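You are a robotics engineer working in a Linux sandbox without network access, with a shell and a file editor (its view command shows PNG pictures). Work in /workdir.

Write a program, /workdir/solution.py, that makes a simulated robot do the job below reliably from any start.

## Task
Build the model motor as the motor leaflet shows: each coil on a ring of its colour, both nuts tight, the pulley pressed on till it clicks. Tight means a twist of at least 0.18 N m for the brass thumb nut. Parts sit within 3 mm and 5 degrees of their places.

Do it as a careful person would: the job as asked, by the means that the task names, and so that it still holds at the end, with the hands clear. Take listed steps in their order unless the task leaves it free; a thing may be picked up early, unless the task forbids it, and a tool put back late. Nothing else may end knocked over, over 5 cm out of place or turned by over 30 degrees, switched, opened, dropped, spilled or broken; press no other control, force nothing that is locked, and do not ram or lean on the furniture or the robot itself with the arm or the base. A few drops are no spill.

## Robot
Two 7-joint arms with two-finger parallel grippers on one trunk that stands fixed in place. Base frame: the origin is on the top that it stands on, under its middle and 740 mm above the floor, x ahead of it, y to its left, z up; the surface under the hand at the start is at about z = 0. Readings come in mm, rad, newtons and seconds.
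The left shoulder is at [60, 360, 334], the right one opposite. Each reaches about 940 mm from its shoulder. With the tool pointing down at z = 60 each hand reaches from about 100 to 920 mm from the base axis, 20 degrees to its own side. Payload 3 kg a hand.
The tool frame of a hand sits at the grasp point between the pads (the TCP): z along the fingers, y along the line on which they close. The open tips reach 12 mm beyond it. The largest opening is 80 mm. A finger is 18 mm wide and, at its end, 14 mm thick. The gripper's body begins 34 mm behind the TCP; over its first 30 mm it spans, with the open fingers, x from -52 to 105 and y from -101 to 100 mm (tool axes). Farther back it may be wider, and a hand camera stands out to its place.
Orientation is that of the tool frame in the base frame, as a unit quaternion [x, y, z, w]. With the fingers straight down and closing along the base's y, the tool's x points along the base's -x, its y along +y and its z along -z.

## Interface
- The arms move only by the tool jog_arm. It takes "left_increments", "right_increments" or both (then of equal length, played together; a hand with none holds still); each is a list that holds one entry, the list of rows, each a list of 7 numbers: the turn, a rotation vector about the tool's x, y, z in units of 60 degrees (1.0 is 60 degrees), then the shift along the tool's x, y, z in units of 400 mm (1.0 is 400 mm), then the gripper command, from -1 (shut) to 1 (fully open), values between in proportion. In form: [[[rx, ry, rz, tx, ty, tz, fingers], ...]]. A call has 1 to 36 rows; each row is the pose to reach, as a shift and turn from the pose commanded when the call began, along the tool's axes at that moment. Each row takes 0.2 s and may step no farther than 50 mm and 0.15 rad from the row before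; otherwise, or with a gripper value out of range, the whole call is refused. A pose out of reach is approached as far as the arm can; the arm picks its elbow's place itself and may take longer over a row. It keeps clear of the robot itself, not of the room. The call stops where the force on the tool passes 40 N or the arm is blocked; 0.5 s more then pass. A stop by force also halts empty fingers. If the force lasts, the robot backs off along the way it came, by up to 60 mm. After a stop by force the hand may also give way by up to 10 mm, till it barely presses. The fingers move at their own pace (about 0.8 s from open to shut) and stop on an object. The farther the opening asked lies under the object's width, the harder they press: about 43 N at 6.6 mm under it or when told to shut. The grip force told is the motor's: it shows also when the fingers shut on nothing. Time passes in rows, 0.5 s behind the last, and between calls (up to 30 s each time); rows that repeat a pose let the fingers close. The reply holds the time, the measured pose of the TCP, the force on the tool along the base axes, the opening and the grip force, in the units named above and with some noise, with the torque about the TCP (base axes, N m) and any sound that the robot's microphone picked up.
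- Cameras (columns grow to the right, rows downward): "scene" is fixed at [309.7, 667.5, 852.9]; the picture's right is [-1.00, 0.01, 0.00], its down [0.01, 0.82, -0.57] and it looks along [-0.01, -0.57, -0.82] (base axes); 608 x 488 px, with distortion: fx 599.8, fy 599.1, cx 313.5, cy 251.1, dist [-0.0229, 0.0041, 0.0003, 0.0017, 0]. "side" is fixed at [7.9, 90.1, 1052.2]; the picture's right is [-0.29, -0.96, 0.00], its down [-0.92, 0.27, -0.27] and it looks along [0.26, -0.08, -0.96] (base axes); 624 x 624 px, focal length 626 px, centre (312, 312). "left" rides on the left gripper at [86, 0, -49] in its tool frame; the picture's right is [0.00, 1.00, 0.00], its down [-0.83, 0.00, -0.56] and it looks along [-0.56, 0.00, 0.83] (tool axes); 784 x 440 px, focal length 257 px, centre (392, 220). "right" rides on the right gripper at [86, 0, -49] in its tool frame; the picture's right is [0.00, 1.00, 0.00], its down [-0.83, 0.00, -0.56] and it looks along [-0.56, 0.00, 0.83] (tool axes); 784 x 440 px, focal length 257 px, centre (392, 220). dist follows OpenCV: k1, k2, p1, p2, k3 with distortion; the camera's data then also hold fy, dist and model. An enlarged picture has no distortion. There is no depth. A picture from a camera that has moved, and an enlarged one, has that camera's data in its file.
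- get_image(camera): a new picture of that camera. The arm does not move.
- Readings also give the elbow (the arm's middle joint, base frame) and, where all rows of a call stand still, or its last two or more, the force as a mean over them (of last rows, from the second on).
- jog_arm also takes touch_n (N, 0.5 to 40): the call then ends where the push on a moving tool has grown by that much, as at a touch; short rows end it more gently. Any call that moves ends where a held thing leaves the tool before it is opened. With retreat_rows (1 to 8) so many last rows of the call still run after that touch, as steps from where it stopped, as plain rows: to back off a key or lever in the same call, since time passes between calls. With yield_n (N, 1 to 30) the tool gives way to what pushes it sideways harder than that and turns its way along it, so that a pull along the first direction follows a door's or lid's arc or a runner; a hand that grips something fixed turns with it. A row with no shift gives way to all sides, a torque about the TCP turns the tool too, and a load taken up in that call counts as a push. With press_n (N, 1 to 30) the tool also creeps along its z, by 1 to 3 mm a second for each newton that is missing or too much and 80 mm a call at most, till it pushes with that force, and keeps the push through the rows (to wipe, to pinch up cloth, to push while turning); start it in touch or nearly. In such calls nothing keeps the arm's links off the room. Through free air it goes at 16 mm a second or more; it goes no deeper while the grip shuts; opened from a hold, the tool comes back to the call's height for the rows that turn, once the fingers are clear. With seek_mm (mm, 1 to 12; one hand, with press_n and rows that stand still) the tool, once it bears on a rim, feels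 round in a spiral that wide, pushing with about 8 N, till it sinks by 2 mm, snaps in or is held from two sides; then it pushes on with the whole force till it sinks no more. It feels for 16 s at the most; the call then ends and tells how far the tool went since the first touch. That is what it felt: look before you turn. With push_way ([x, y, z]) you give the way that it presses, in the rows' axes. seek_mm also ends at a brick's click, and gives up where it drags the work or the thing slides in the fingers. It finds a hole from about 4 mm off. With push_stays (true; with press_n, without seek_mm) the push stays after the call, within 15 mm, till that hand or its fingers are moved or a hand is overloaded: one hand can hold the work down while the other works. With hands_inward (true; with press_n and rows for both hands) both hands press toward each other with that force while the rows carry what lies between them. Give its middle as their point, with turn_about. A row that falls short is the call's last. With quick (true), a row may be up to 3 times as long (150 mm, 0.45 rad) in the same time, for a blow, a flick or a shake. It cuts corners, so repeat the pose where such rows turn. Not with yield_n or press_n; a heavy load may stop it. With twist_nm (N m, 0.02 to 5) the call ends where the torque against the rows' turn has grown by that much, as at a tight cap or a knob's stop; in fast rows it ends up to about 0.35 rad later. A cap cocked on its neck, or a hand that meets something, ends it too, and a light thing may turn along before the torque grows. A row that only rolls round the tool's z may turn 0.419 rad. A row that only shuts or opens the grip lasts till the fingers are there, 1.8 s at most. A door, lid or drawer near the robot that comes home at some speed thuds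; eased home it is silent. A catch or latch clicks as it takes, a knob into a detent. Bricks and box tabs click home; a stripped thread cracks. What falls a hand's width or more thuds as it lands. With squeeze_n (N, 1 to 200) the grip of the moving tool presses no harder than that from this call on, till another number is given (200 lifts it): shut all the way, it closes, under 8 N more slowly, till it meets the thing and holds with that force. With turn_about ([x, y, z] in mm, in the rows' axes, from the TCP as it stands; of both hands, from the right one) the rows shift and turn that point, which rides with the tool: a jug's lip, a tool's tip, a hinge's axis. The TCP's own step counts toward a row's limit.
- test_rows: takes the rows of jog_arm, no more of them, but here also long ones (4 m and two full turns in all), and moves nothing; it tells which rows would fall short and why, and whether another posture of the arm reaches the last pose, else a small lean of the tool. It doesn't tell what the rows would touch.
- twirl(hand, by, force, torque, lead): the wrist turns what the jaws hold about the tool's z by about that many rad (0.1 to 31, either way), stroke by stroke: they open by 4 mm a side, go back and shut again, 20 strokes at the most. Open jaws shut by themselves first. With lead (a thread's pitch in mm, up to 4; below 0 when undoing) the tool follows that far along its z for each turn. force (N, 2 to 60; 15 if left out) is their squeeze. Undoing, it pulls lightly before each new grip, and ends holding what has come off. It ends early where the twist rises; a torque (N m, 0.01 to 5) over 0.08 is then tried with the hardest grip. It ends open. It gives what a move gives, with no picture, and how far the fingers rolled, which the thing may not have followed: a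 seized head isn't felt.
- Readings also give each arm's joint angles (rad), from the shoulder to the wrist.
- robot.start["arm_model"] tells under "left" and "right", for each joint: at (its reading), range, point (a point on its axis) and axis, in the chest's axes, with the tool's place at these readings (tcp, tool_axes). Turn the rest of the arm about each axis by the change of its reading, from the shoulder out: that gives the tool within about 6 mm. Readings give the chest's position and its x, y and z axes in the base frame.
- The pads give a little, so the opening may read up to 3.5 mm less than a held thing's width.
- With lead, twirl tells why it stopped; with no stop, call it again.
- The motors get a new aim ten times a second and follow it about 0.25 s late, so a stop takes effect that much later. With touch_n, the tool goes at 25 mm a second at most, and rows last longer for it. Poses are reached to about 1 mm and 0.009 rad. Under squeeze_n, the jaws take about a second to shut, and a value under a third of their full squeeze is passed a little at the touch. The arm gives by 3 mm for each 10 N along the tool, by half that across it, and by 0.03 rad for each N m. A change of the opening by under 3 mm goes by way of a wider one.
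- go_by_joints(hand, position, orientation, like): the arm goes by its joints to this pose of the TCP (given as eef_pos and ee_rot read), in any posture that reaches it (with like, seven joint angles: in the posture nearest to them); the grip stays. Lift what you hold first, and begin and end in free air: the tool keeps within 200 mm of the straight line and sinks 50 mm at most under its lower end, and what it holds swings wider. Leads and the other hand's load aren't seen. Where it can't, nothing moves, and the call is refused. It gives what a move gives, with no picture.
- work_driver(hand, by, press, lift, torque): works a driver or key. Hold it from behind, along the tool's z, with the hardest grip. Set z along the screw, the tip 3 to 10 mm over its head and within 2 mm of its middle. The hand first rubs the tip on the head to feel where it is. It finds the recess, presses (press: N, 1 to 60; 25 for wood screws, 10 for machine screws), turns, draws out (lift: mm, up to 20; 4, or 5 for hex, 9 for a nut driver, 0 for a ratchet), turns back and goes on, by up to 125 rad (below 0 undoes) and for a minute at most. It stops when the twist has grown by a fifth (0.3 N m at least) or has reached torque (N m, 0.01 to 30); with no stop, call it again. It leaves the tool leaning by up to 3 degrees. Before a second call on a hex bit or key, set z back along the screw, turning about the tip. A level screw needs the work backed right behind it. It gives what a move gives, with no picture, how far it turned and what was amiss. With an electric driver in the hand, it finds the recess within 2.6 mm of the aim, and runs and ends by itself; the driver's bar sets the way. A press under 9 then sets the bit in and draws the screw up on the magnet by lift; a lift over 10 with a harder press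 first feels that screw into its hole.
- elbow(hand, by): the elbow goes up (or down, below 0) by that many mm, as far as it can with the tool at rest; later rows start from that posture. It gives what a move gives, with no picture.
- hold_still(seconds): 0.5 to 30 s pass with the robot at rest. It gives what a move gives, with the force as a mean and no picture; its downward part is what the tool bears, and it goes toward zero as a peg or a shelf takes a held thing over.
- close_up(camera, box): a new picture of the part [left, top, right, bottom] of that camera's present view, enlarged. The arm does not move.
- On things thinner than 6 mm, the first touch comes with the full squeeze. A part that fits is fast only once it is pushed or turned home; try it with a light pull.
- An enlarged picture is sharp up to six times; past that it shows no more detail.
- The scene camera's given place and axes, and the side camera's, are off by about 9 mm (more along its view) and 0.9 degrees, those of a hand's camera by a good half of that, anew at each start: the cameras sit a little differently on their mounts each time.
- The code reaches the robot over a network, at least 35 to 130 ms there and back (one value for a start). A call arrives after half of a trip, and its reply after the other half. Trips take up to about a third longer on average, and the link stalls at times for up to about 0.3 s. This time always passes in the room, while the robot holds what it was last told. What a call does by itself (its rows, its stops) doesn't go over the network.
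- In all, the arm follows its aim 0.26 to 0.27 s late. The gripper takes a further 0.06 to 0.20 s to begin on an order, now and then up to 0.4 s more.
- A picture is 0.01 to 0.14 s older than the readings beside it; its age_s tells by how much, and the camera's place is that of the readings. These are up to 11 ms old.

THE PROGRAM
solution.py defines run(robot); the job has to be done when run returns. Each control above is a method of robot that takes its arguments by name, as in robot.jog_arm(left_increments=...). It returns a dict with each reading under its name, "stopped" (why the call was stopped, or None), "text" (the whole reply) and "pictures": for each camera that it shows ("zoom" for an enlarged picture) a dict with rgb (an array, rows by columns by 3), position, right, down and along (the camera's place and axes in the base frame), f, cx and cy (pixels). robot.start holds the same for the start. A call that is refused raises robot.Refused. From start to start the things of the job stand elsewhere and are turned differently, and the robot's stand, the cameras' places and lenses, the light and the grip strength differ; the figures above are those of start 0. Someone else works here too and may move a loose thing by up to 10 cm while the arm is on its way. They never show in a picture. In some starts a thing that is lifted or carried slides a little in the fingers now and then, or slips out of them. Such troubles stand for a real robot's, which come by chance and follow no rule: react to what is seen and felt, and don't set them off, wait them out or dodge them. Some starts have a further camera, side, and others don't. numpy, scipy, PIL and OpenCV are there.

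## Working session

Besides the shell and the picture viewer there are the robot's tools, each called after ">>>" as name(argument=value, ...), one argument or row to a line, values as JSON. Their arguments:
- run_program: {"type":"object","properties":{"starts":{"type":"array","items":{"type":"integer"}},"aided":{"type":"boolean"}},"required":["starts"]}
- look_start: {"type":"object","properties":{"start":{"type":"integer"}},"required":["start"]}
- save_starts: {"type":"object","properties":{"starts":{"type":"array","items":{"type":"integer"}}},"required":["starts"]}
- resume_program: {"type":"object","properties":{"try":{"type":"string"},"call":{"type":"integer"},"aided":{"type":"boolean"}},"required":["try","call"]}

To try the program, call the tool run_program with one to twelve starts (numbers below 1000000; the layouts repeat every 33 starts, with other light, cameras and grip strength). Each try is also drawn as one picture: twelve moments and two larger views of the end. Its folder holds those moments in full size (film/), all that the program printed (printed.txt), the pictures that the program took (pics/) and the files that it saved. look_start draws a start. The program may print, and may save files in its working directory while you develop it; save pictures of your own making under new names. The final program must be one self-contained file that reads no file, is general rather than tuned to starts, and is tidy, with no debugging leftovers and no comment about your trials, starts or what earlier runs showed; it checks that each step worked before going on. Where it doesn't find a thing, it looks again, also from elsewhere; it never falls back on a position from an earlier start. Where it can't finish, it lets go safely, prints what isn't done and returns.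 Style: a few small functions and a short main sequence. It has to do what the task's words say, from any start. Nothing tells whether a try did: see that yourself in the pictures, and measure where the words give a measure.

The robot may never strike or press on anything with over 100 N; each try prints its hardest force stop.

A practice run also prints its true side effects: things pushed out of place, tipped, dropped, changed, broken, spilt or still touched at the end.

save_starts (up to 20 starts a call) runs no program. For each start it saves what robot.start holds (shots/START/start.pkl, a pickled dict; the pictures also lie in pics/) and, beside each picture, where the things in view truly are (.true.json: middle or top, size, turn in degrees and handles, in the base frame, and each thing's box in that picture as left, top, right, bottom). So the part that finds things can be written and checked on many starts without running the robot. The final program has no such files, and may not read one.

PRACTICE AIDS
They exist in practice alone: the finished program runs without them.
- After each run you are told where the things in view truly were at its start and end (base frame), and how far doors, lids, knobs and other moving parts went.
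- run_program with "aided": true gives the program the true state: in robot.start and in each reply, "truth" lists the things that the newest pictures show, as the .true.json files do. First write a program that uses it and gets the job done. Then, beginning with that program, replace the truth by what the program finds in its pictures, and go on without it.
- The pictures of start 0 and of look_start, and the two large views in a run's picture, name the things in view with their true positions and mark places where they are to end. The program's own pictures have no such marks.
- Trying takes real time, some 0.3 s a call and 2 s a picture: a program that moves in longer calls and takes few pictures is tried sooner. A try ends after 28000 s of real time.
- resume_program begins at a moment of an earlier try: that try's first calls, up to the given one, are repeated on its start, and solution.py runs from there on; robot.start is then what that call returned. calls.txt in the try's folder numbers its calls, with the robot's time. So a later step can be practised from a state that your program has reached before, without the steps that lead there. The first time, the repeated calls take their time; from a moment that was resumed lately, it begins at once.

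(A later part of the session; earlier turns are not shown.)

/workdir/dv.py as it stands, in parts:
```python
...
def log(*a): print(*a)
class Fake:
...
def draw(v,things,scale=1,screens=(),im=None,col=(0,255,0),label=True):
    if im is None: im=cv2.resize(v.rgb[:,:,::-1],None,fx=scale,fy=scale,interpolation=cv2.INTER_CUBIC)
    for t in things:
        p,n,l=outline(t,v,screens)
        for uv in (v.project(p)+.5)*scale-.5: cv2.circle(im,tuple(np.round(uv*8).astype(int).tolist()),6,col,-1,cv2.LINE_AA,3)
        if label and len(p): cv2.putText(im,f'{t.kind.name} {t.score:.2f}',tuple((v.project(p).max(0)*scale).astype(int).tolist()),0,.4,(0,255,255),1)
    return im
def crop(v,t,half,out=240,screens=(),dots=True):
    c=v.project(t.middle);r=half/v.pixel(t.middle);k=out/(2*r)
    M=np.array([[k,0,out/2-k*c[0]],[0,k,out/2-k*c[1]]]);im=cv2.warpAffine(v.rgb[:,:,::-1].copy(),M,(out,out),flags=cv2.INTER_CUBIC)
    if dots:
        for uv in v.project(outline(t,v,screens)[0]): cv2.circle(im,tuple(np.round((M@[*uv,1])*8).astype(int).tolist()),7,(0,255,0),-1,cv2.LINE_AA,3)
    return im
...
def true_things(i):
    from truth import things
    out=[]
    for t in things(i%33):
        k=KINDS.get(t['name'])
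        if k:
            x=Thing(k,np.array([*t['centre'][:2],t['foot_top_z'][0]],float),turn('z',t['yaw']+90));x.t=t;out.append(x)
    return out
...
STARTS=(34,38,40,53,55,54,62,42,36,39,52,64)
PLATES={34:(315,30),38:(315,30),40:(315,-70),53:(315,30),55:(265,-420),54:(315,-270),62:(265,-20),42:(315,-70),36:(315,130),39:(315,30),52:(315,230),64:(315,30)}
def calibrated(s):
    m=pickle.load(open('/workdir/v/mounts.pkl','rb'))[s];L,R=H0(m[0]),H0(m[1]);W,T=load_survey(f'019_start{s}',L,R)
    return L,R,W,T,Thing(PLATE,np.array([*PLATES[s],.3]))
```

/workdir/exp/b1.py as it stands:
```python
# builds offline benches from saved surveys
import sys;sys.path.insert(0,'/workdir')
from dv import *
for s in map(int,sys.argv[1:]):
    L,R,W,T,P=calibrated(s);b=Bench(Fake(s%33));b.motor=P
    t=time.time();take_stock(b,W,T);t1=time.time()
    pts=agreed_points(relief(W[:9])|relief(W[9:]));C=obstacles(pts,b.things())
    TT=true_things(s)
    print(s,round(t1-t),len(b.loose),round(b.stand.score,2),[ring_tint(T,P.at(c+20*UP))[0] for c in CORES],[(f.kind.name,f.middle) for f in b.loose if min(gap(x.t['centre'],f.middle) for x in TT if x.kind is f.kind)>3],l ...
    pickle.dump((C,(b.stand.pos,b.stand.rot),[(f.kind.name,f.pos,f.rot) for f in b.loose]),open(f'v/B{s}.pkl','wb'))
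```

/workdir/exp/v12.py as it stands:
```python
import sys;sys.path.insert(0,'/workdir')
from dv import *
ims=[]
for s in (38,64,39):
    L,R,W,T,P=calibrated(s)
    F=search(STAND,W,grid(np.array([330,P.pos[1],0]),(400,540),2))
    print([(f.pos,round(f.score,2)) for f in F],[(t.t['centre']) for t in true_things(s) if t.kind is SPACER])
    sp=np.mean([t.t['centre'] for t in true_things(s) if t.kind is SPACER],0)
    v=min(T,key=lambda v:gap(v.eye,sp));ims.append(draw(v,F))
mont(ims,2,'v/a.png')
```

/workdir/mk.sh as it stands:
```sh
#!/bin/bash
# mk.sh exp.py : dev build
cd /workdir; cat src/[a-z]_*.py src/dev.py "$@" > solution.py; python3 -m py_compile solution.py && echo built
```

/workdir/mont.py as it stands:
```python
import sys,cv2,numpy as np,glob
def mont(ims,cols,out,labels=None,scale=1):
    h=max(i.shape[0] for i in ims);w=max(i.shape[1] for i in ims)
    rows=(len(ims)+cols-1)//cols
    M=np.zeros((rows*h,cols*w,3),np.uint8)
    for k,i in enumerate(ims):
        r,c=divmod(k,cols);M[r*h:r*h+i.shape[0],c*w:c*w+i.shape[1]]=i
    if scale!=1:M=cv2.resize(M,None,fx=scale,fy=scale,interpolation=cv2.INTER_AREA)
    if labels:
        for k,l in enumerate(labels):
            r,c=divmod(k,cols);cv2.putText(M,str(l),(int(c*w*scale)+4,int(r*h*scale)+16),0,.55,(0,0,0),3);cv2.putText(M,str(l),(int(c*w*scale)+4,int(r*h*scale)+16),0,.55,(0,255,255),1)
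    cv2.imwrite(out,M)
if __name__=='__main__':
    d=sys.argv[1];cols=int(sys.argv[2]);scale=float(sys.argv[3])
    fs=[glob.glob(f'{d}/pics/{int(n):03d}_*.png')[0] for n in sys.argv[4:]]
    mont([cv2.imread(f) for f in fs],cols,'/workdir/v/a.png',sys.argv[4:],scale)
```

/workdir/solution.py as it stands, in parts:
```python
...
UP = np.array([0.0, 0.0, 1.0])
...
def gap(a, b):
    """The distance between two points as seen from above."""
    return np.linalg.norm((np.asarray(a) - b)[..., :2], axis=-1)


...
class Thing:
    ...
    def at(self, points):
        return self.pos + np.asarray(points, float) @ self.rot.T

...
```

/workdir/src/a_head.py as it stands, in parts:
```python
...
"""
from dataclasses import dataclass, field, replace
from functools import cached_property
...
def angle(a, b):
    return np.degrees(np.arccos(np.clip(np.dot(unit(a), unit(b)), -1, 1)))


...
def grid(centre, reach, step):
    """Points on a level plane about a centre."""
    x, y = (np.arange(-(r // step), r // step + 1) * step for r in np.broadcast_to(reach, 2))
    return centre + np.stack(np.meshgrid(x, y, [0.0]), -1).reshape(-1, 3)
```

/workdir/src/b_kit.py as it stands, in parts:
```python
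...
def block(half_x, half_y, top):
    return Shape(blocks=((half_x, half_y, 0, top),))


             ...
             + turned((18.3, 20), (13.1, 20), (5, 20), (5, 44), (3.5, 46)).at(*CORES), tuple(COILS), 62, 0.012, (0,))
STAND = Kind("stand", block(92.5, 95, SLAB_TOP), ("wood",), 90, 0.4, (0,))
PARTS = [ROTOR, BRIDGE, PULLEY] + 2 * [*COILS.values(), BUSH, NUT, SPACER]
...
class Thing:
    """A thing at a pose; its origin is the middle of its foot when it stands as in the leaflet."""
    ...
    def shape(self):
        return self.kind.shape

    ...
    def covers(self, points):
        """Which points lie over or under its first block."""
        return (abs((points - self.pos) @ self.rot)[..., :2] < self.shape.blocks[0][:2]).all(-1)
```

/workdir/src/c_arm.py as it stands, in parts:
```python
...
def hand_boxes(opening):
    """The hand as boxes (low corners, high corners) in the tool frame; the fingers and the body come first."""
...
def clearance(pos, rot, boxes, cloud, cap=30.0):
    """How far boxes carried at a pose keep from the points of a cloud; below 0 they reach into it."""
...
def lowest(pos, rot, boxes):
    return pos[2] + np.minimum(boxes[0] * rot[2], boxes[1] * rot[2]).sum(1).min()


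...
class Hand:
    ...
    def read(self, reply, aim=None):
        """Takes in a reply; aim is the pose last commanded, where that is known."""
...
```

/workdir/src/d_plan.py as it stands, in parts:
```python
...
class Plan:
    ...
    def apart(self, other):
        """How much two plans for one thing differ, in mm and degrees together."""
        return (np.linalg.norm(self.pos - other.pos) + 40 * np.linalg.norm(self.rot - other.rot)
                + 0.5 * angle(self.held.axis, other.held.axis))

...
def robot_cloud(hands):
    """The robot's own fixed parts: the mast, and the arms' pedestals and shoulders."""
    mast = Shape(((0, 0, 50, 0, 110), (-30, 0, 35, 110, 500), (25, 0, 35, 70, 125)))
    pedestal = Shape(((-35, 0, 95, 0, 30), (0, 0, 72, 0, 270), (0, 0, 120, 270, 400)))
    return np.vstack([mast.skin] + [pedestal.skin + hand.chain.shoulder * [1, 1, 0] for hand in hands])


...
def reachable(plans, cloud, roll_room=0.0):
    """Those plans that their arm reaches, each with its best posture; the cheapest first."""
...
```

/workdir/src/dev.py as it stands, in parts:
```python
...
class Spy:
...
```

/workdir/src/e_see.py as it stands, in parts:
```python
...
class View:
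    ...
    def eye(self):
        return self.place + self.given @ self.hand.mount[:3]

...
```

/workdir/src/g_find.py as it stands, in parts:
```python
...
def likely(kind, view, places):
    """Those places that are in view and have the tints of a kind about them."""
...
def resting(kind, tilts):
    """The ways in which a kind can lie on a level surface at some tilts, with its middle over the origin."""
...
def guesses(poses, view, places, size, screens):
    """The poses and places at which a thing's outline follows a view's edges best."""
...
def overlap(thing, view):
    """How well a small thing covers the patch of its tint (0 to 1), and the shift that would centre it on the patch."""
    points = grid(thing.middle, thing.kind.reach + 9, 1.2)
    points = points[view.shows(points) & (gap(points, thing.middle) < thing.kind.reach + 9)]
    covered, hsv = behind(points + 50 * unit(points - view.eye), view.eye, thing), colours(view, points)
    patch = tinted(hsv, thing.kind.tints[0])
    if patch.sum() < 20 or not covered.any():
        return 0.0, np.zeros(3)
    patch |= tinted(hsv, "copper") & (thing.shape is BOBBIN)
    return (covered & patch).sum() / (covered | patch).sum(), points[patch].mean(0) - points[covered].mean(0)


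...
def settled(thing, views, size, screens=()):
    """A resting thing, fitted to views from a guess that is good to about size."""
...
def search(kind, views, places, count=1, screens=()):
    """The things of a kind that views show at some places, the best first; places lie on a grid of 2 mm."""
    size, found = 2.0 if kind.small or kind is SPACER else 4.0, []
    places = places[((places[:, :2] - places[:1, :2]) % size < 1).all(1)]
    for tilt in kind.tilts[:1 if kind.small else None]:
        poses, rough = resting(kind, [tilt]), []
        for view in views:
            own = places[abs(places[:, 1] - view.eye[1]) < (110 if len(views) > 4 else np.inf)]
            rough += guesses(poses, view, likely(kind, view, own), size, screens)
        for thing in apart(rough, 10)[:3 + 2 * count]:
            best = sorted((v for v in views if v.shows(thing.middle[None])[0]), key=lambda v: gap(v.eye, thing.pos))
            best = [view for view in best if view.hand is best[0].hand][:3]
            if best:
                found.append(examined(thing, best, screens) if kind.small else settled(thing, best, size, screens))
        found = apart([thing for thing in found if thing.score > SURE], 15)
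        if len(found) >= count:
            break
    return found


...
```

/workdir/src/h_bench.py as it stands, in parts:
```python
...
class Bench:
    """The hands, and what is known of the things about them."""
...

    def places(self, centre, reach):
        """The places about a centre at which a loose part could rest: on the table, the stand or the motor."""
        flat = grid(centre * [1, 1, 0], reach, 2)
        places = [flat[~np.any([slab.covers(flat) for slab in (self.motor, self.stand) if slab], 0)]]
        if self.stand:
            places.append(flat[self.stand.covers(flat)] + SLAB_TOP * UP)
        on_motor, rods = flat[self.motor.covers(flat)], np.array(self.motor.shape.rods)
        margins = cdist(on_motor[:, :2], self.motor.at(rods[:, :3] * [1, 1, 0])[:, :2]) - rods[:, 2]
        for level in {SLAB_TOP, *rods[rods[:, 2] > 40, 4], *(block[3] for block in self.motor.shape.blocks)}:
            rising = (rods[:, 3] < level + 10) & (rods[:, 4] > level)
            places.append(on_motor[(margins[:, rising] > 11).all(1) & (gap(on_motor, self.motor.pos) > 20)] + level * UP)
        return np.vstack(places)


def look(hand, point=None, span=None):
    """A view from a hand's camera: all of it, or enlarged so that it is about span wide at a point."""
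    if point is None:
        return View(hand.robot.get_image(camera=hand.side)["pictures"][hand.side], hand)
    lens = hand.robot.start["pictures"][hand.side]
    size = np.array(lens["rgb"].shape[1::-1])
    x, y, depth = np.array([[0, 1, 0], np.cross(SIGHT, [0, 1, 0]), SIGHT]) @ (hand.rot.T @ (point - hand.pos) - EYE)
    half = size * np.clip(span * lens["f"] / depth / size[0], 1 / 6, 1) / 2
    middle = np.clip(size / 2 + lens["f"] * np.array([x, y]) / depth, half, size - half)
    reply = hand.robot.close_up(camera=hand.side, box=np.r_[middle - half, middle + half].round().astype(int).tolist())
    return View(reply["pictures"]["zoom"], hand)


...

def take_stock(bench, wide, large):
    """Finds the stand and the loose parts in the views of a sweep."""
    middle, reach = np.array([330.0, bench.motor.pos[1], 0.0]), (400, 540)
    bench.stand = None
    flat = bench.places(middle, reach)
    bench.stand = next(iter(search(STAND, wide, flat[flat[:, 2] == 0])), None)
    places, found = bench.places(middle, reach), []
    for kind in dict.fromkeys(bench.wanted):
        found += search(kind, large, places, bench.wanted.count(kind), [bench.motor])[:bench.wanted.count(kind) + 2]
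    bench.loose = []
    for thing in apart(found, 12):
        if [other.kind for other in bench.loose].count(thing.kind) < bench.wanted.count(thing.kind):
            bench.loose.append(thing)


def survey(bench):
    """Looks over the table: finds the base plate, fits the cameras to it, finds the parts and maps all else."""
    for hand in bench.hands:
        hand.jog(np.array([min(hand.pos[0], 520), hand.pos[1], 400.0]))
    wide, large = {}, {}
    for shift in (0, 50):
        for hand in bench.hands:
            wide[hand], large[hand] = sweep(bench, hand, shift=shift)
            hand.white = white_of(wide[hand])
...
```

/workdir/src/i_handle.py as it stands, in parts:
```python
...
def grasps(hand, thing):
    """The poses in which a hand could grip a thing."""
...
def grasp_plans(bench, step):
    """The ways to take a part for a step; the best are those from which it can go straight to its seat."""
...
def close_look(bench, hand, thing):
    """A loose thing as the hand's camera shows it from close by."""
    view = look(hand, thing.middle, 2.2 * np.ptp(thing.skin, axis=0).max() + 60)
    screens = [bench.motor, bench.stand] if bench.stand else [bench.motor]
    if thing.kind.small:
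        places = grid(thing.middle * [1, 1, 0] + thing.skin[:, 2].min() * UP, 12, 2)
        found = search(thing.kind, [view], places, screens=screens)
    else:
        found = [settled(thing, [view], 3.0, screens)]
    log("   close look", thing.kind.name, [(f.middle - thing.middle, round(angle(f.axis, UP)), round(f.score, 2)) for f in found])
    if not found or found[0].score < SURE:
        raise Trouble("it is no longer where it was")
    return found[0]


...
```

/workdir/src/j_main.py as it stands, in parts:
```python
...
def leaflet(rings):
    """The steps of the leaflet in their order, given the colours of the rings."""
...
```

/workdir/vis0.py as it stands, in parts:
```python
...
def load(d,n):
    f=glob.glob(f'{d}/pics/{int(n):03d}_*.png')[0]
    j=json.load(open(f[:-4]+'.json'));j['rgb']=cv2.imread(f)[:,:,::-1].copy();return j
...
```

View /workdir/v/a.png

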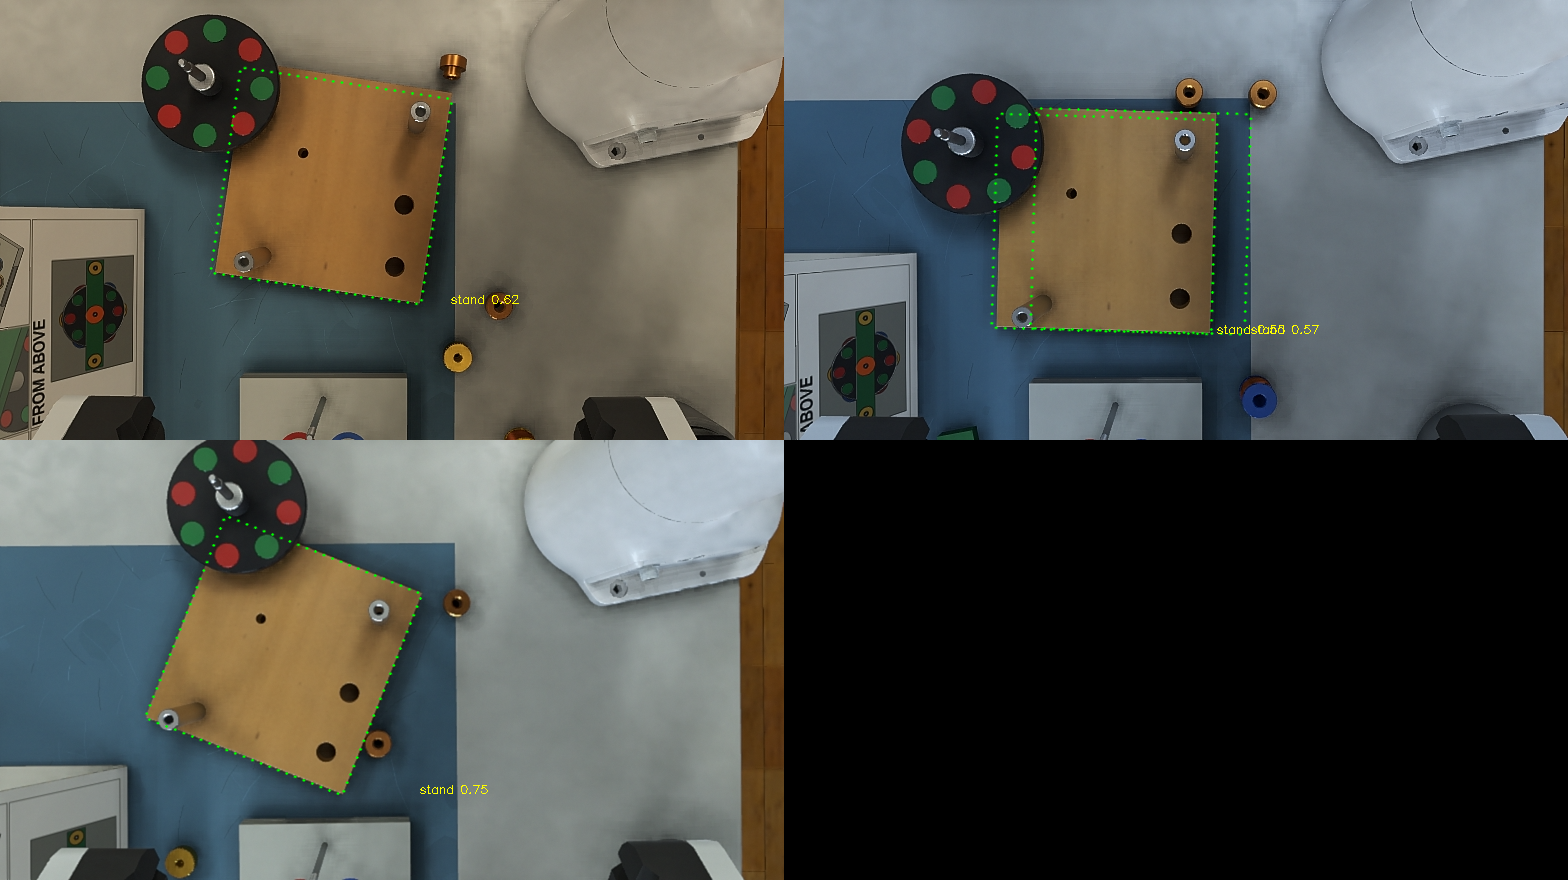

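```bash
cd /workdir && cat > ed.py <<'E'
def sub(f,a,b):
    f=[x for x in __import__('glob').glob('/workdir/src/*.py') if x.split('/')[-1].startswith(f+'_')][0] if len(f)==1 else f
    s=open(f).read();assert s.count(a)==1,(f,a,s.count(a));open(f,'w').write(s.replace(a,b))
def between(f,a,b,new):
    f=[x for x in __import__('glob').glob('/workdir/src/*.py') if x.split('/')[-1].startswith(f+'_')][0] if len(f)==1 else f
    s=open(f).read();i=s.index(a);j=s.index(b,i+1) if b else len(s);open(f,'w').write(s[:i]+new+s[j:])
E
python3 - <<'E'
from ed import *
sub('b','block(92.5, 95, SLAB_TOP)','block(94, 94, SLAB_TOP)')
sub('g','''    if thing.kind.small:
        thing.score =''','''    if thing.kind.small or thing.kind is STAND:
        thing.score =''')
sub('g','points = grid(thing.middle, thing.kind.reach + 9, 1.2)','points = grid(thing.middle, thing.kind.reach + 9, max(1.2, thing.kind.reach / 20))')
sub('g','How well a small thing covers','How well a thing covers')
between('h','    def places(self','\n\ndef look(','''    def levels(self, centre, reach):
        """The places about a centre at which a loose part could rest: on the table, on the stand and on the motor."""
        flat = grid(centre * [1, 1, 0], reach, 2)
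        on_stand = self.stand.covers(flat) if self.stand else np.zeros(len(flat), bool)
        over_motor = flat[self.motor.covers(flat) & (gap(flat, self.motor.pos) > 20)]
        rods, on_motor = np.array(self.motor.shape.rods), []
        margins = cdist(over_motor[:, :2], self.motor.at(rods[:, :3] * [1, 1, 0])[:, :2]) - rods[:, 2]
        for z in {*rods[rods[:, 2] > 40, 4], *(block[3] for block in self.motor.shape.blocks)}:
            rising = (rods[:, 3] < z + 10) & (rods[:, 4] > z)
            on_motor.append(over_motor[(margins[:, rising] > 11).all(1)] + z * UP)
        return flat[~on_stand & ~self.motor.covers(flat)], flat[on_stand] + SLAB_TOP * UP, np.vstack(on_motor)
''')
between('h','def take_stock','def survey','''def take_stock(bench, wide, large):
    """Finds the stand and the loose parts in the views of a sweep; each is first looked for where its kind is kept."""
    area, found = (np.array([330.0, bench.motor.pos[1], 0.0]), (400, 540)), []
    bench.stand = next(iter(search(STAND, wide, np.vstack(bench.levels(*area)[:2]) * [1, 1, 0])), None)
    table, stand, motor = bench.levels(*area)
    table = table[KDTree(robot_cloud(bench.hands)[:, :2]).query(table[:, :2], distance_upper_bound=9)[0] > 9]
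    orders = {SPACER: (stand, motor, table), ROTOR: (np.vstack([table, stand * [1, 1, 0]]), stand, motor)}
    for kind, count in Counter(bench.wanted).items():
        own = []
        for places in orders.get(kind, (table, stand, motor)):
            if sum(thing.score > SURE + 0.06 for thing in own) < count:
                own = apart(own + search(kind, large, places, count, [bench.motor]), 15)
        found += own[:count + 2]
    bench.loose = []
    for thing in apart(found, 12):
        if [other.kind for other in bench.loose].count(thing.kind) < bench.wanted.count(thing.kind):
            bench.loose.append(thing)


''')
sub('a','from dataclasses','from collections import Counter\nfrom dataclasses')
E
python3 exp/v12.py; (python3 exp/b1.py 34 38 40 53 55 54 > v/o1 2>&1 &  python3 exp/b1.py 62 42 36 39 52 64 > v/o2 2>&1; wait); cat v/o1 v/o2
```

```text
[(array([ 306.89, -248.3 ,   -0.01]), np.float64(0.84)), (array([303.03, 539.47,   0.01]), np.float64(0.5)), (array([303.01, 510.5 ,   0.  ]), np.float64(0.49))] [[232.0, -301.0, 50.0], [369.0, -184.0, 50.0]]
[(array([ 322.46, -214.14,   -0.01]), np.float64(0.82)), (array([302.83, 538.01,   0.01]), np.float64(0.52)), (array([302.81, 518.55,   0.01]), np.float64(0.51))] [[255.0, -276.0, 50.0], [377.0, -144.0, 50.0]]
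[(array([ 349.78, -221.18,   -0.03]), np.float64(0.83)), (array([301.9 , 538.34,  -0.  ]), np.float64(0.53)), (array([302.03, 511.31,   0.  ]), np.float64(0.5))] [[265.0, -256.0, 50.0], [425.0, -175.0, 50.0]]
34 15 15 0.71 ['y', 'b', 'r', 'y', 'b', 'r'] [] 10718
38 14 15 0.84 ['y', 'b', 'r', 'y', 'b', 'r'] [] 9830
40 13 15 0.7 ['y', 'b', 'r', 'y', 'b', 'r'] [] 10602
53 17 15 0.91 ['y', 'b', 'r', 'y', 'b', 'r'] [] 10681
55 14 15 0.91 ['y', 'b', 'r', 'y', 'b', 'r'] [] 10127
54 40 15 0.69 ['y', 'b', 'r', 'y', 'b', 'r'] [('spacer', array([725.9 , -63.13,   8.  ]))] 9615
62 15 15 0.92 ['y', 'b', 'r', 'y', 'b', 'r'] [] 11972
42 13 15 0.92 ['y', 'b', 'r', 'y', 'b', 'r'] [] 10672
36 39 14 0.7 ['y', 'b', 'r', 'y', 'b', 'r'] [] 10747
39 13 15 0.83 ['y', 'b', 'r', 'y', 'b', 'r'] [] 11053
52 15 14 0.92 ['y', 'b', 'r', 'y', 'b', 'r'] [] 9459
64 14 15 0.82 ['y', 'b', 'r', 'y', 'b', 'r'] [] 10709
```

```bash
cd /workdir && cat > exp/v12.py <<'E'
import sys;sys.path.insert(0,'/workdir')
from dv import *
ims=[]
for s in (54,36,52,40):
    L,R,W,T,P=calibrated(s)
    C,st,lo=pickle.load(open(f'v/B{s}.pkl','rb'));K={k.name:k for k in PARTS}
    F=[Thing(STAND,*st)]+[Thing(K[n],p,r) for n,p,r in lo]
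    print(s,[(t.kind.name,t.t['centre']) for t in true_things(s) if min(gap(t.t['centre'],f.middle) for f in F)>3])
    sp=np.mean([t.t['centre'] for t in true_things(s) if t.kind is SPACER],0)
    v=min(T,key=lambda v:gap(v.eye,sp));ims.append(draw(v,F,label=False))
mont(ims,2,'v/a.png')
E
python3 exp/v12.py
```

```text
54 [('spacer', [345.0, -469.0, 50.0])]
36 [('spacer', [205.0, -166.0, 50.0])]
52 [('pulley', [179.0, 370.0, 8.0])]
40 []
```

View /workdir/v/a.png

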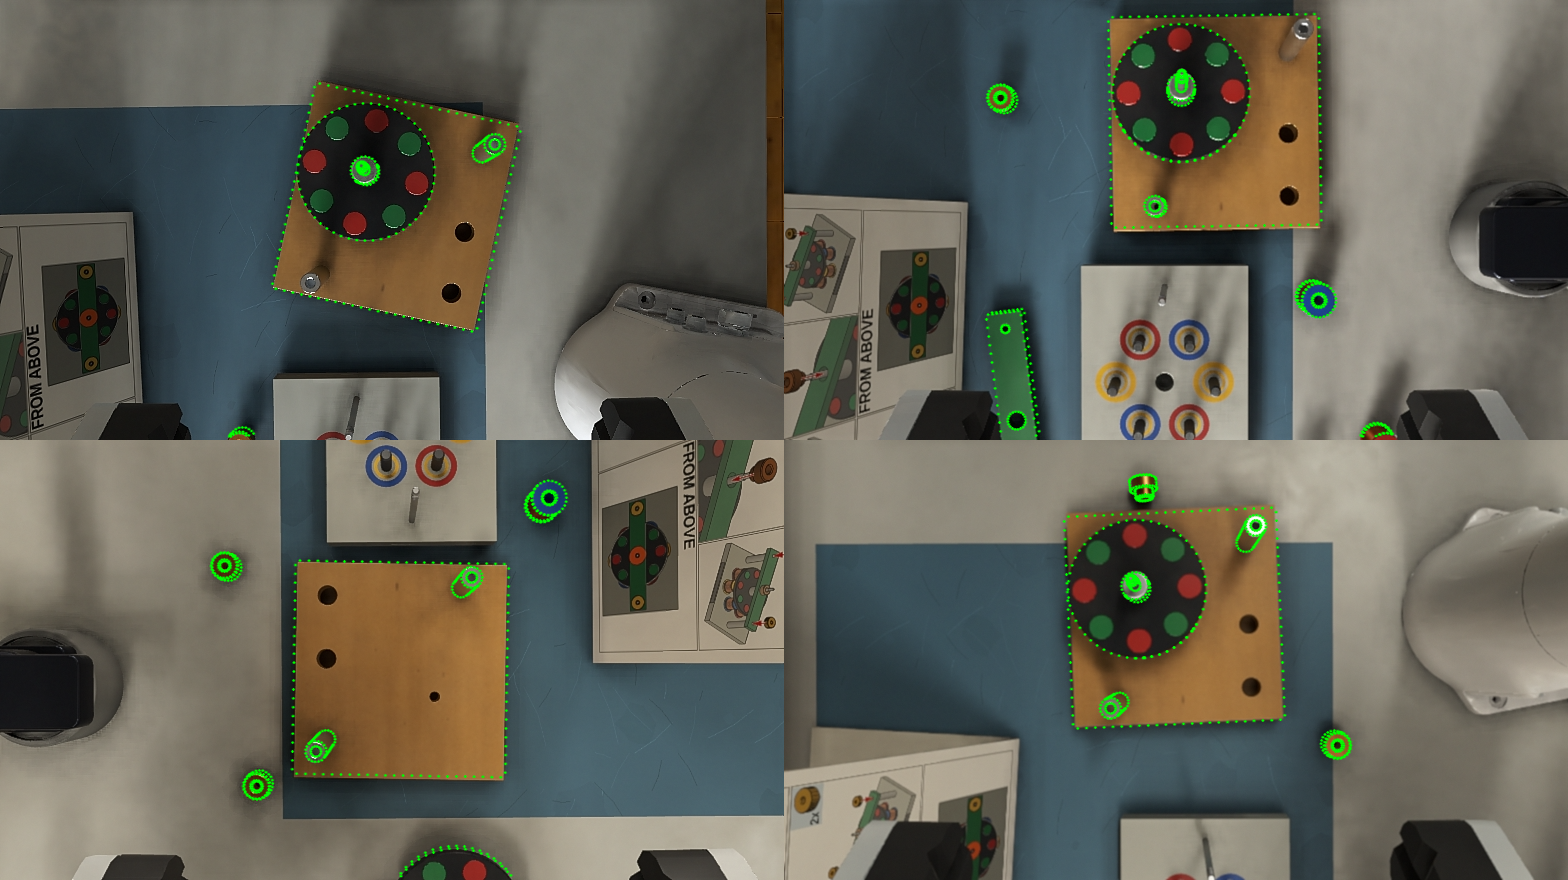

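```bash
cd /workdir && cat > exp/v13.py <<'E'
import sys;sys.path.insert(0,'/workdir')
import dv
from dv import *
dv.SURE=0.25
ims=[]
for s in STARTS:
    L,R,W,T,P=calibrated(s)
    C,st,lo=pickle.load(open(f'v/B{s}.pkl','rb'));st=Thing(STAND,*st)
    pl=grid(st.pos*[1,1,0],140,2);pl=pl[st.covers(pl)]+20*UP
    TT=[t for t in true_things(s) if t.kind is SPACER]
    F=search(SPACER,T,pl,2)
    print(s,[(round(float(f.score),2),round(min(gap(f.pos,t.pos) for t in TT),1)) for f in F[:5]],[round(float(settled(t,sorted(T,key=lambda v:gap(v.eye,t.pos))[:2],1.5).score),2) for t in TT],[(t.pos-st.pos)@st.rot for t in TT])
E
python3 exp/v13.py | sed 's/np.float64//g;s/array//g'
```

```text
34 [(0.74, (0.4)), (0.71, (0.2)), (0.25, (71.8))] [0.74, 0.72] [([-63.36,  65.8 ,  20.  ]), ([ 72.52, -51.87,  20.  ])]
38 [(0.72, (0.3)), (0.65, (0.6)), (0.32, (72.1))] [0.74, 0.7] [([66.49, 62.97, 20.01]), ([-52.17, -72.6 ,  20.01])]
40 [(0.73, (0.4)), (0.33, (19.1)), (0.3, (40.3)), (0.29, (101.4)), (0.27, (45.8))] [0.75, 0.71] [([-63.76,  65.53,  20.01]), ([ 71.58, -52.05,  20.01])]
53 [(0.78, (0.8)), (0.72, (0.8))] [0.75, 0.76] [([-60.96,  64.94,  20.02]), ([ 75.89, -53.05,  20.02])]
55 [(0.62, (1.0)), (0.55, (0.7))] [0.56, 0.62] [([-65.5 , -60.88,  20.01]), ([52.52, 74.54, 20.01])]
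54 [(0.66, (0.5)), (0.37, (152.7)), (0.34, (19.3)), (0.34, (100.3)), (0.3, (135.0))] [0.62, 0.63] [([-63.67,  64.56,  20.01]), ([ 72.1 , -53.03,  20.01])]
62 [(0.77, (0.3)), (0.76, (0.2))] [0.77, 0.75] [([-65.67, -63.52,  20.01]), ([52.21, 72.24, 20.01])]
42 [(0.78, (0.3)), (0.74, (0.3)), (0.33, (118.0))] [0.78, 0.74] [([-65.62, -60.55,  20.02]), ([52.35, 75.47, 20.02])]
36 [(0.7, (0.8)), (0.58, (1.2))] [0.63, 0.68] [([-65.5 , -60.86,  20.02]), ([52.36, 75.55, 20.02])]
39 [(0.75, (0.1)), (0.71, (0.7))] [0.73, 0.71] [([-64.05,  65.55,  20.03]), ([ 71.  , -52.45,  20.03])]
52 [(0.74, (0.3)), (0.59, (1.3))] [0.63, 0.72] [([-63.74,  65.66,  20.02]), ([ 72.12, -52.13,  20.02])]
64 [(0.74, (0.4)), (0.73, (0.5)), (0.33, (72.1))] [0.73, 0.73] [([-64.01,  65.42,  20.01]), ([ 71.87, -52.25,  20.01])]
```

```bash
cd /workdir && cat > exp/v13.py <<'E'
import sys;sys.path.insert(0,'/workdir')
import dv
from dv import *
for s in (40,54,36,52,55):
    L,R,W,T,P=calibrated(s)
    C,st,lo=pickle.load(open(f'v/B{s}.pkl','rb'));st=Thing(STAND,*st)
    TT=[t for t in true_things(s) if t.kind is SPACER]
    for ph in ((0,0),(1,0),(0,1),(1,1)):
        pl=grid(np.r_[st.pos[:2]//2*2+ph,0],140,2);pl=pl[st.covers(pl)]+20*UP
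        rough=[]
        for v in T:
            own=pl[abs(pl[:,1]-v.eye[1])<110]
            rough+=guesses(resting(SPACER,[0]),v,likely(SPACER,v,own),2.0,())
        rough=apart(rough,10)
        print(s,ph,[(round(float(f.score),2),int(min(gap(f.pos,t.pos) for t in TT))) for f in rough[:9]])
E
python3 exp/v13.py
```

```text
40 (0, 0) [(0.76, 56), (0.76, 97), (0.73, 101), (0.72, 127), (0.71, 83), (0.67, 1), (0.65, 1), (0.64, 68), (0.64, 110)]
40 (1, 0) [(0.76, 56), (0.76, 98), (0.73, 101), (0.72, 82), (0.72, 126), (0.67, 0), (0.67, 0), (0.65, 111), (0.64, 67)]
40 (0, 1) [(0.76, 97), (0.74, 55), (0.74, 127), (0.73, 100), (0.71, 82), (0.68, 1), (0.65, 68), (0.64, 1), (0.64, 112)]
40 (1, 1) [(0.76, 98), (0.74, 55), (0.74, 126), (0.72, 82), (0.72, 100), (0.68, 1), (0.66, 1), (0.65, 111), (0.65, 67)]
54 (0, 0) [(0.76, 57), (0.72, 84), (0.72, 66), (0.69, 101), (0.67, 73), (0.67, 128), (0.66, 1), (0.66, 66), (0.65, 1)]
54 (1, 0) [(0.76, 57), (0.73, 83), (0.73, 67), (0.67, 101), (0.67, 128), (0.66, 1), (0.66, 72), (0.65, 65), (0.65, 1)]
54 (0, 1) [(0.78, 57), (0.72, 83), (0.71, 66), (0.7, 72), (0.69, 102), (0.67, 1), (0.67, 66), (0.66, 129), (0.66, 0)]
54 (1, 1) [(0.77, 58), (0.74, 84), (0.72, 67), (0.68, 72), (0.68, 102), (0.68, 0), (0.66, 128), (0.65, 67), (0.65, 1)]
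36 (0, 0) [(0.75, 2), (0.73, 97), (0.66, 52), (0.64, 124), (0.64, 95), (0.64, 67), (0.63, 65), (0.6, 105), (0.59, 123)]
36 (1, 0) [(0.77, 2), (0.73, 97), (0.68, 52), (0.66, 124), (0.63, 64), (0.63, 67), (0.63, 96), (0.61, 104), (0.59, 122)]
36 (0, 1) [(0.74, 1), (0.74, 98), (0.65, 95), (0.65, 66), (0.65, 53), (0.64, 125), (0.64, 65), (0.6, 105), (0.58, 123)]
36 (1, 1) [(0.76, 1), (0.74, 98), (0.67, 51), (0.66, 125), (0.65, 66), (0.64, 64), (0.64, 96), (0.61, 104), (0.59, 122)]
52 (0, 0) [(0.79, 0), (0.71, 1), (0.68, 71), (0.58, 110), (0.52, 100), (0.52, 99), (0.49, 87), (0.36, 113), (0.35, 32)]
52 (1, 0) [(0.77, 1), (0.69, 1), (0.67, 71), (0.59, 111), (0.52, 99), (0.52, 99), (0.49, 87), (0.36, 112), (0.35, 31)]
52 (0, 1) [(0.78, 1), (0.7, 1), (0.67, 72), (0.6, 110), (0.52, 100), (0.51, 98), (0.48, 88), (0.35, 32), (0.34, 113)]
52 (1, 1) [(0.76, 1), (0.7, 0), (0.67, 72), (0.6, 111), (0.52, 99), (0.52, 98), (0.47, 88), (0.34, 112), (0.34, 31)]
55 (0, 0) [(0.77, 2), (0.66, 1), (0.61, 68), (0.6, 111), (0.55, 111), (0.51, 101), (0.5, 17), (0.5, 83), (0.41, 97)]
55 (1, 0) [(0.78, 2), (0.66, 1), (0.61, 69), (0.58, 110), (0.55, 112), (0.5, 100), (0.5, 17), (0.47, 83), (0.4, 96)]
55 (0, 1) [(0.77, 3), (0.65, 0), (0.63, 69), (0.62, 111), (0.53, 111), (0.53, 101), (0.51, 84), (0.49, 18), (0.41, 98)]
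55 (1, 1) [(0.78, 3), (0.67, 1), (0.63, 68), (0.59, 110), (0.54, 112), (0.53, 100), (0.49, 85), (0.48, 18), (0.4, 97)]
```

```bash
cd /workdir && python3 - <<'E'
from ed import *
sub('g','[:3 + 2 * count]:','[:4 + 2 * count if kind.tints else 30]:')
sub('h','''    table = table[KDTree(robot_cloud(bench.hands)[:, :2]).query(table[:, :2], distance_upper_bound=9)[0] > 9]
    orders = {SPACER: (stand, motor, table),''','''    clear = table[KDTree(bench.surroundings[:, :2]).query(table[:, :2], distance_upper_bound=20)[0] > 20]
    orders = {SPACER: (stand, motor, clear),''')
E
(python3 exp/b1.py 34 38 40 53 55 54 > v/o1 2>&1 &  python3 exp/b1.py 62 42 36 39 52 64 > v/o2 2>&1; wait); cat v/o1 v/o2
cat > exp/f1.py <<'E'
# offline feasibility of grasps and placings
import sys;sys.path.insert(0,'/workdir')
from dv import *
K={k.name:k for k in PARTS}
def bench(s):
    C,st,lo=pickle.load(open(f'v/B{s}.pkl','rb'));b=Bench(Fake(s%33))
    b.motor=Thing(PLATE,np.array([*PLATES[s],.3]));b.stand=Thing(STAND,*st);b.loose=[Thing(K[n],p,r) for n,p,r in lo];b.surroundings=np.vstack([b.surroundings,C]);return b
if __name__=='__main__':
  for s in map(int,sys.argv[1:]):
    b=bench(s);o=[];t=time.time()
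    for step in leaflet(['yellow','blue','red']*2):
        pl=grasp_plans(b,step)
        if pl:
            p=pl[0];b.loose.remove(p.thing);tilt=np.degrees(np.arcsin(p.rot[2,0]))
            o.append(f"{step.kind.name[:3]}:{p.hand.side[0]}{tilt:.0f}/{p.cost:.0f}/{len(pl)}")
        else:
            o.append(f"{step.kind.name[:3]}:NONE");b.loose.remove([x for x in b.loose if x.kind is step.kind][0])
        b.add(step.kind,step.seat)
    print(s,round(time.time()-t),' '.join(o),flush=True)
E
(python3 exp/f1.py 34 38 40 53 55 54 > v/o1 2>&1 &  python3 exp/f1.py 62 42 36 39 52 64 > v/o2 2>&1; wait); cat v/o1 v/o2
```

```text
34 16 15 0.71 ['y', 'b', 'r', 'y', 'b', 'r'] [] 10718
38 17 15 0.84 ['y', 'b', 'r', 'y', 'b', 'r'] [] 9830
40 17 15 0.7 ['y', 'b', 'r', 'y', 'b', 'r'] [] 10602
53 20 15 0.91 ['y', 'b', 'r', 'y', 'b', 'r'] [] 10681
55 16 15 0.91 ['y', 'b', 'r', 'y', 'b', 'r'] [] 10127
54 14 15 0.69 ['y', 'b', 'r', 'y', 'b', 'r'] [] 9615
62 16 15 0.92 ['y', 'b', 'r', 'y', 'b', 'r'] [] 11972
42 17 15 0.92 ['y', 'b', 'r', 'y', 'b', 'r'] [] 10672
36 19 15 0.7 ['y', 'b', 'r', 'y', 'b', 'r'] [] 10747
39 16 15 0.83 ['y', 'b', 'r', 'y', 'b', 'r'] [] 11053
52 15 15 0.92 ['y', 'b', 'r', 'y', 'b', 'r'] [] 9459
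64 15 15 0.82 ['y', 'b', 'r', 'y', 'b', 'r'] [] 10709
34 41 bus:l0/18/138 red:r0/12/141 red:r-15/16/58 yel:r0/12/283 yel:r0/12/120 blu:r15/16/172 blu:r15/18/61 rot:l0/5/232 spa:r0/11/372 spa:l0/11/99 bri:l48/32/1 bus:l30/25/8 nut:l0/15/115 nut:l0/14/63 pul:r0/8/115
38 43 bus:l0/19/169 red:r0/10/350 red:r0/11/152 yel:r15/14/174 yel:r0/15/73 blu:r15/16/131 blu:r-15/22/32 rot:l0/7/228 spa:r0/12/317 spa:l-15/17/44 bri:l0/11/46 bus:NONE nut:l0/17/209 nut:l0/39/27 pul:r0/10/30
40 44 bus:l0/20/82 red:r0/11/224 red:r-15/16/80 yel:r0/19/76 yel:r30/22/40 blu:r15/15/417 blu:l0/16/165 rot:l0/5/168 spa:l0/10/300 spa:l-15/14/54 bri:r15/17/14 bus:r48/242/10 nut:r0/11/408 nut:r0/19/205 pul:r15/12/92
53 38 bus:l0/25/22 red:r0/10/340 red:l0/12/110 yel:r0/13/173 yel:r0/14/81 blu:r15/16/160 blu:r48/42/1 rot:r0/7/17 spa:r0/11/415 spa:l0/10/161 bri:l0/10/58 bus:l48/244/15 nut:r0/12/194 nut:r0/23/93 pul:l15/13/23
55 35 bus:r15/49/10 red:l-15/19/340 red:l15/22/126 yel:l-15/17/254 yel:r0/227/14 blu:l0/17/240 blu:l30/220/6 rot:r48/16/53 spa:r48/21/282 spa:r30/17/138 bri:r48/27/83 bus:r30/432/1 nut:l0/22/62 nut:r15/208/16 pul:l-15/15/60
54 37 bus:l0/17/175 red:l0/9/517 red:l0/10/247 yel:l0/13/260 yel:l0/13/129 blu:l15/15/224 blu:l-30/30/35 rot:r30/14/98 spa:l-30/18/162 spa:r30/22/45 bri:l-15/17/8 bus:l0/19/88 nut:l0/10/412 nut:l0/11/139 pul:l0/8/263
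62 43 bus:r15/21/213 red:r0/11/183 red:r30/18/51 yel:r0/13/178 yel:r0/14/75 blu:r-30/21/41 blu:r0/30/14 rot:l48/23/12 spa:l0/12/286 spa:l-15/15/49 bri:r0/10/104 bus:l0/22/28 nut:r0/12/128 nut:r30/212/16 pul:r0/8/151
42 45 bus:l-15/28/46 red:r0/10/447 red:r0/12/261 yel:r0/12/407 yel:l0/14/172 blu:l15/16/280 blu:l0/19/136 rot:l0/5/106 spa:l0/10/286 spa:l-15/14/54 bri:r0/10/104 bus:r48/26/23 nut:r0/11/147 nut:r0/27/54 pul:r0/9/126
36 47 bus:r0/17/416 red:r0/12/212 red:r0/12/88 yel:r0/12/184 yel:r15/16/66 blu:l15/15/342 blu:r15/16/186 rot:l15/9/270 spa:r0/11/411 spa:l0/11/168 bri:NONE bus:l15/19/247 nut:r0/11/232 nut:r0/26/53 pul:r-30/16/35
39 39 bus:l-15/26/7 red:r0/10/174 red:r-15/16/35 yel:r0/12/311 yel:r0/12/174 blu:r-15/16/133 blu:r30/26/13 rot:l0/5/208 spa:r0/11/398 spa:l0/11/134 bri:NONE bus:NONE nut:r0/14/66 nut:l0/14/40 pul:r0/8/206
52 38 bus:r0/17/276 red:r-15/18/144 red:r15/21/82 yel:l48/25/25 yel:l48/227/3 blu:r0/17/161 blu:l-15/26/133 rot:r15/9/265 spa:r0/10/514 spa:r0/12/273 bri:l15/24/18 bus:r30/21/196 nut:r0/14/20 nut:r-15/216/2 pul:r-30/23/3
64 37 bus:l0/25/5 red:r0/12/197 red:r0/12/112 yel:r0/12/256 yel:r15/15/79 blu:r15/15/333 blu:l0/16/193 rot:l0/5/256 spa:r0/11/356 spa:l0/11/93 bri:NONE bus:l-30/26/9 nut:r0/12/179 nut:r0/23/62 pul:r0/8/219
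```

```bash
cd /workdir && cat > exp/v14.py <<'E'
import sys;sys.path.insert(0,'/workdir');sys.path.insert(0,'/workdir/exp')
from f1 import *
ims=[]
for s,kind in ((38,BUSH),(39,BUSH),(55,BUSH),(36,BRIDGE),(39,BRIDGE),(64,BRIDGE)):
    b=bench(s);L,R,W,T,P=calibrated(s)
    b.loose=[t for t in b.loose if t.kind in(kind,NUT,PULLEY)]
    for t in b.loose:
        if t.kind is not kind: continue
        cloud=b.cloud(t);own=[p for h in b.hands for p in grasps(h,t)]
        rooms=[min(clearance(pos,p.rot,hand_boxes(kind.width+10),cloud) for pos in np.linspace(p.pos,p.over,3)) for p in own]
        for p,r in zip(own,rooms): p.room=r
        ok=reachable([p for p in own if p.room>-15 and lowest(p.pos,p.rot,hand_boxes(30))>.8],cloud)
        best=max([p.room for p in ok],default=-99)
        print(s,kind.name,t.middle,round(angle(t.axis,UP)),'best room',round(max(rooms),1),'reachable',round(best,1))
        if best<3:
            v=min(T,key=lambda v:gap(v.eye,t.pos));im=crop(v,t,170,400,dots=False);ims.append(im)
mont(ims,3,'v/a.png')
E
python3 exp/v14.py
```

```text
38 bush [ 157.41 -138.91    8.99] 0 best room 30.0 reachable 30.0
38 bush [ 199.21 -354.79   11.98] 90 best room -12.9 reachable -99
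39 bush [ 267.32 -144.09    9.01] 0 best room -1.2 reachable -1.2
39 bush [ 196.96 -267.81    8.99] 0 best room 17.7 reachable 17.7
55 bush [ 368.57 -432.61    9.  ] 0 best room 4.9 reachable 4.5
55 bush [ 417.6  -485.63   12.  ] 90 best room 11.6 reachable 11.6
36 bridge [451.35 168.62   5.  ] 0 best room -6.2 reachable -6.2
39 bridge [440.5  203.76   5.  ] 0 best room -8.2 reachable -8.2
64 bridge [440.94  70.57   4.99] 0 best room -2.9 reachable -2.9
```

View /workdir/v/a.png

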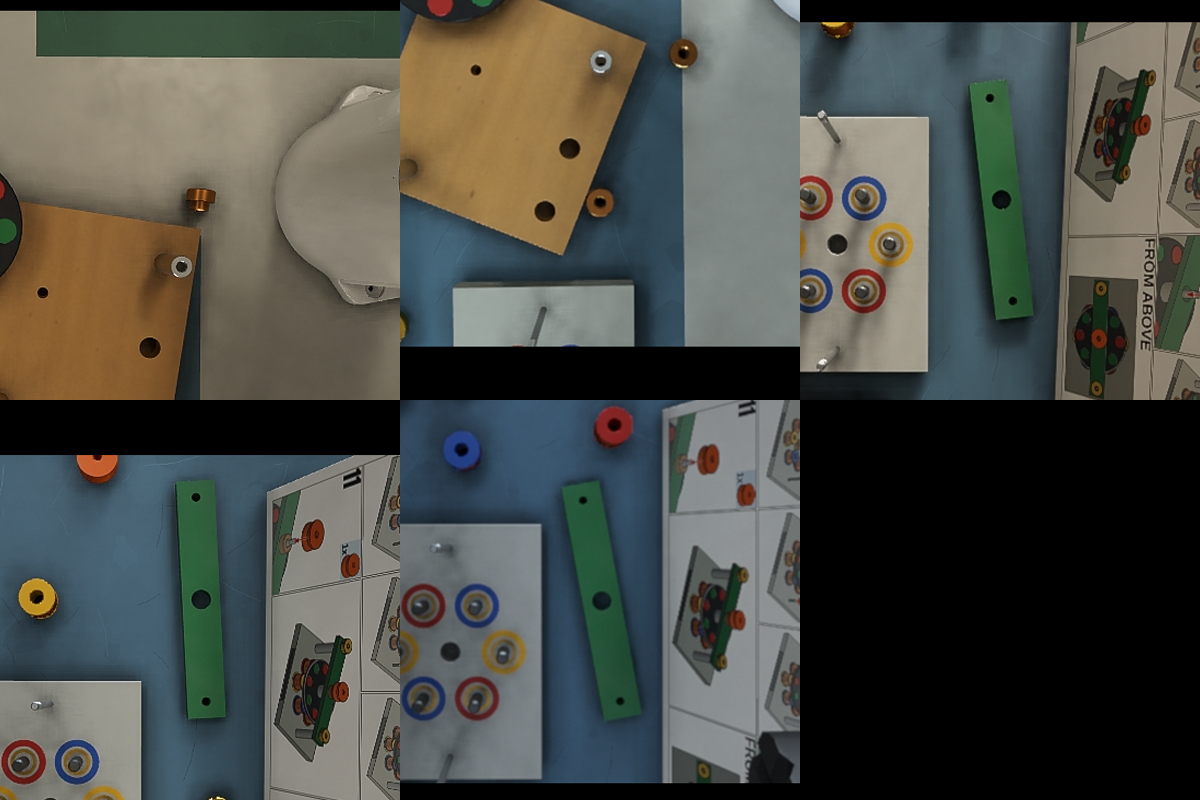

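```bash
cd /workdir
cat > exp/full.py <<'E'

_run = run
def run(robot):
    import traceback
    try:
        _run(Spy(robot))
    except Exception:
        log(traceback.format_exc()); raise
    log("cpu", _time.process_time())
E
./mk.sh exp/full.py
```

```text
built
```

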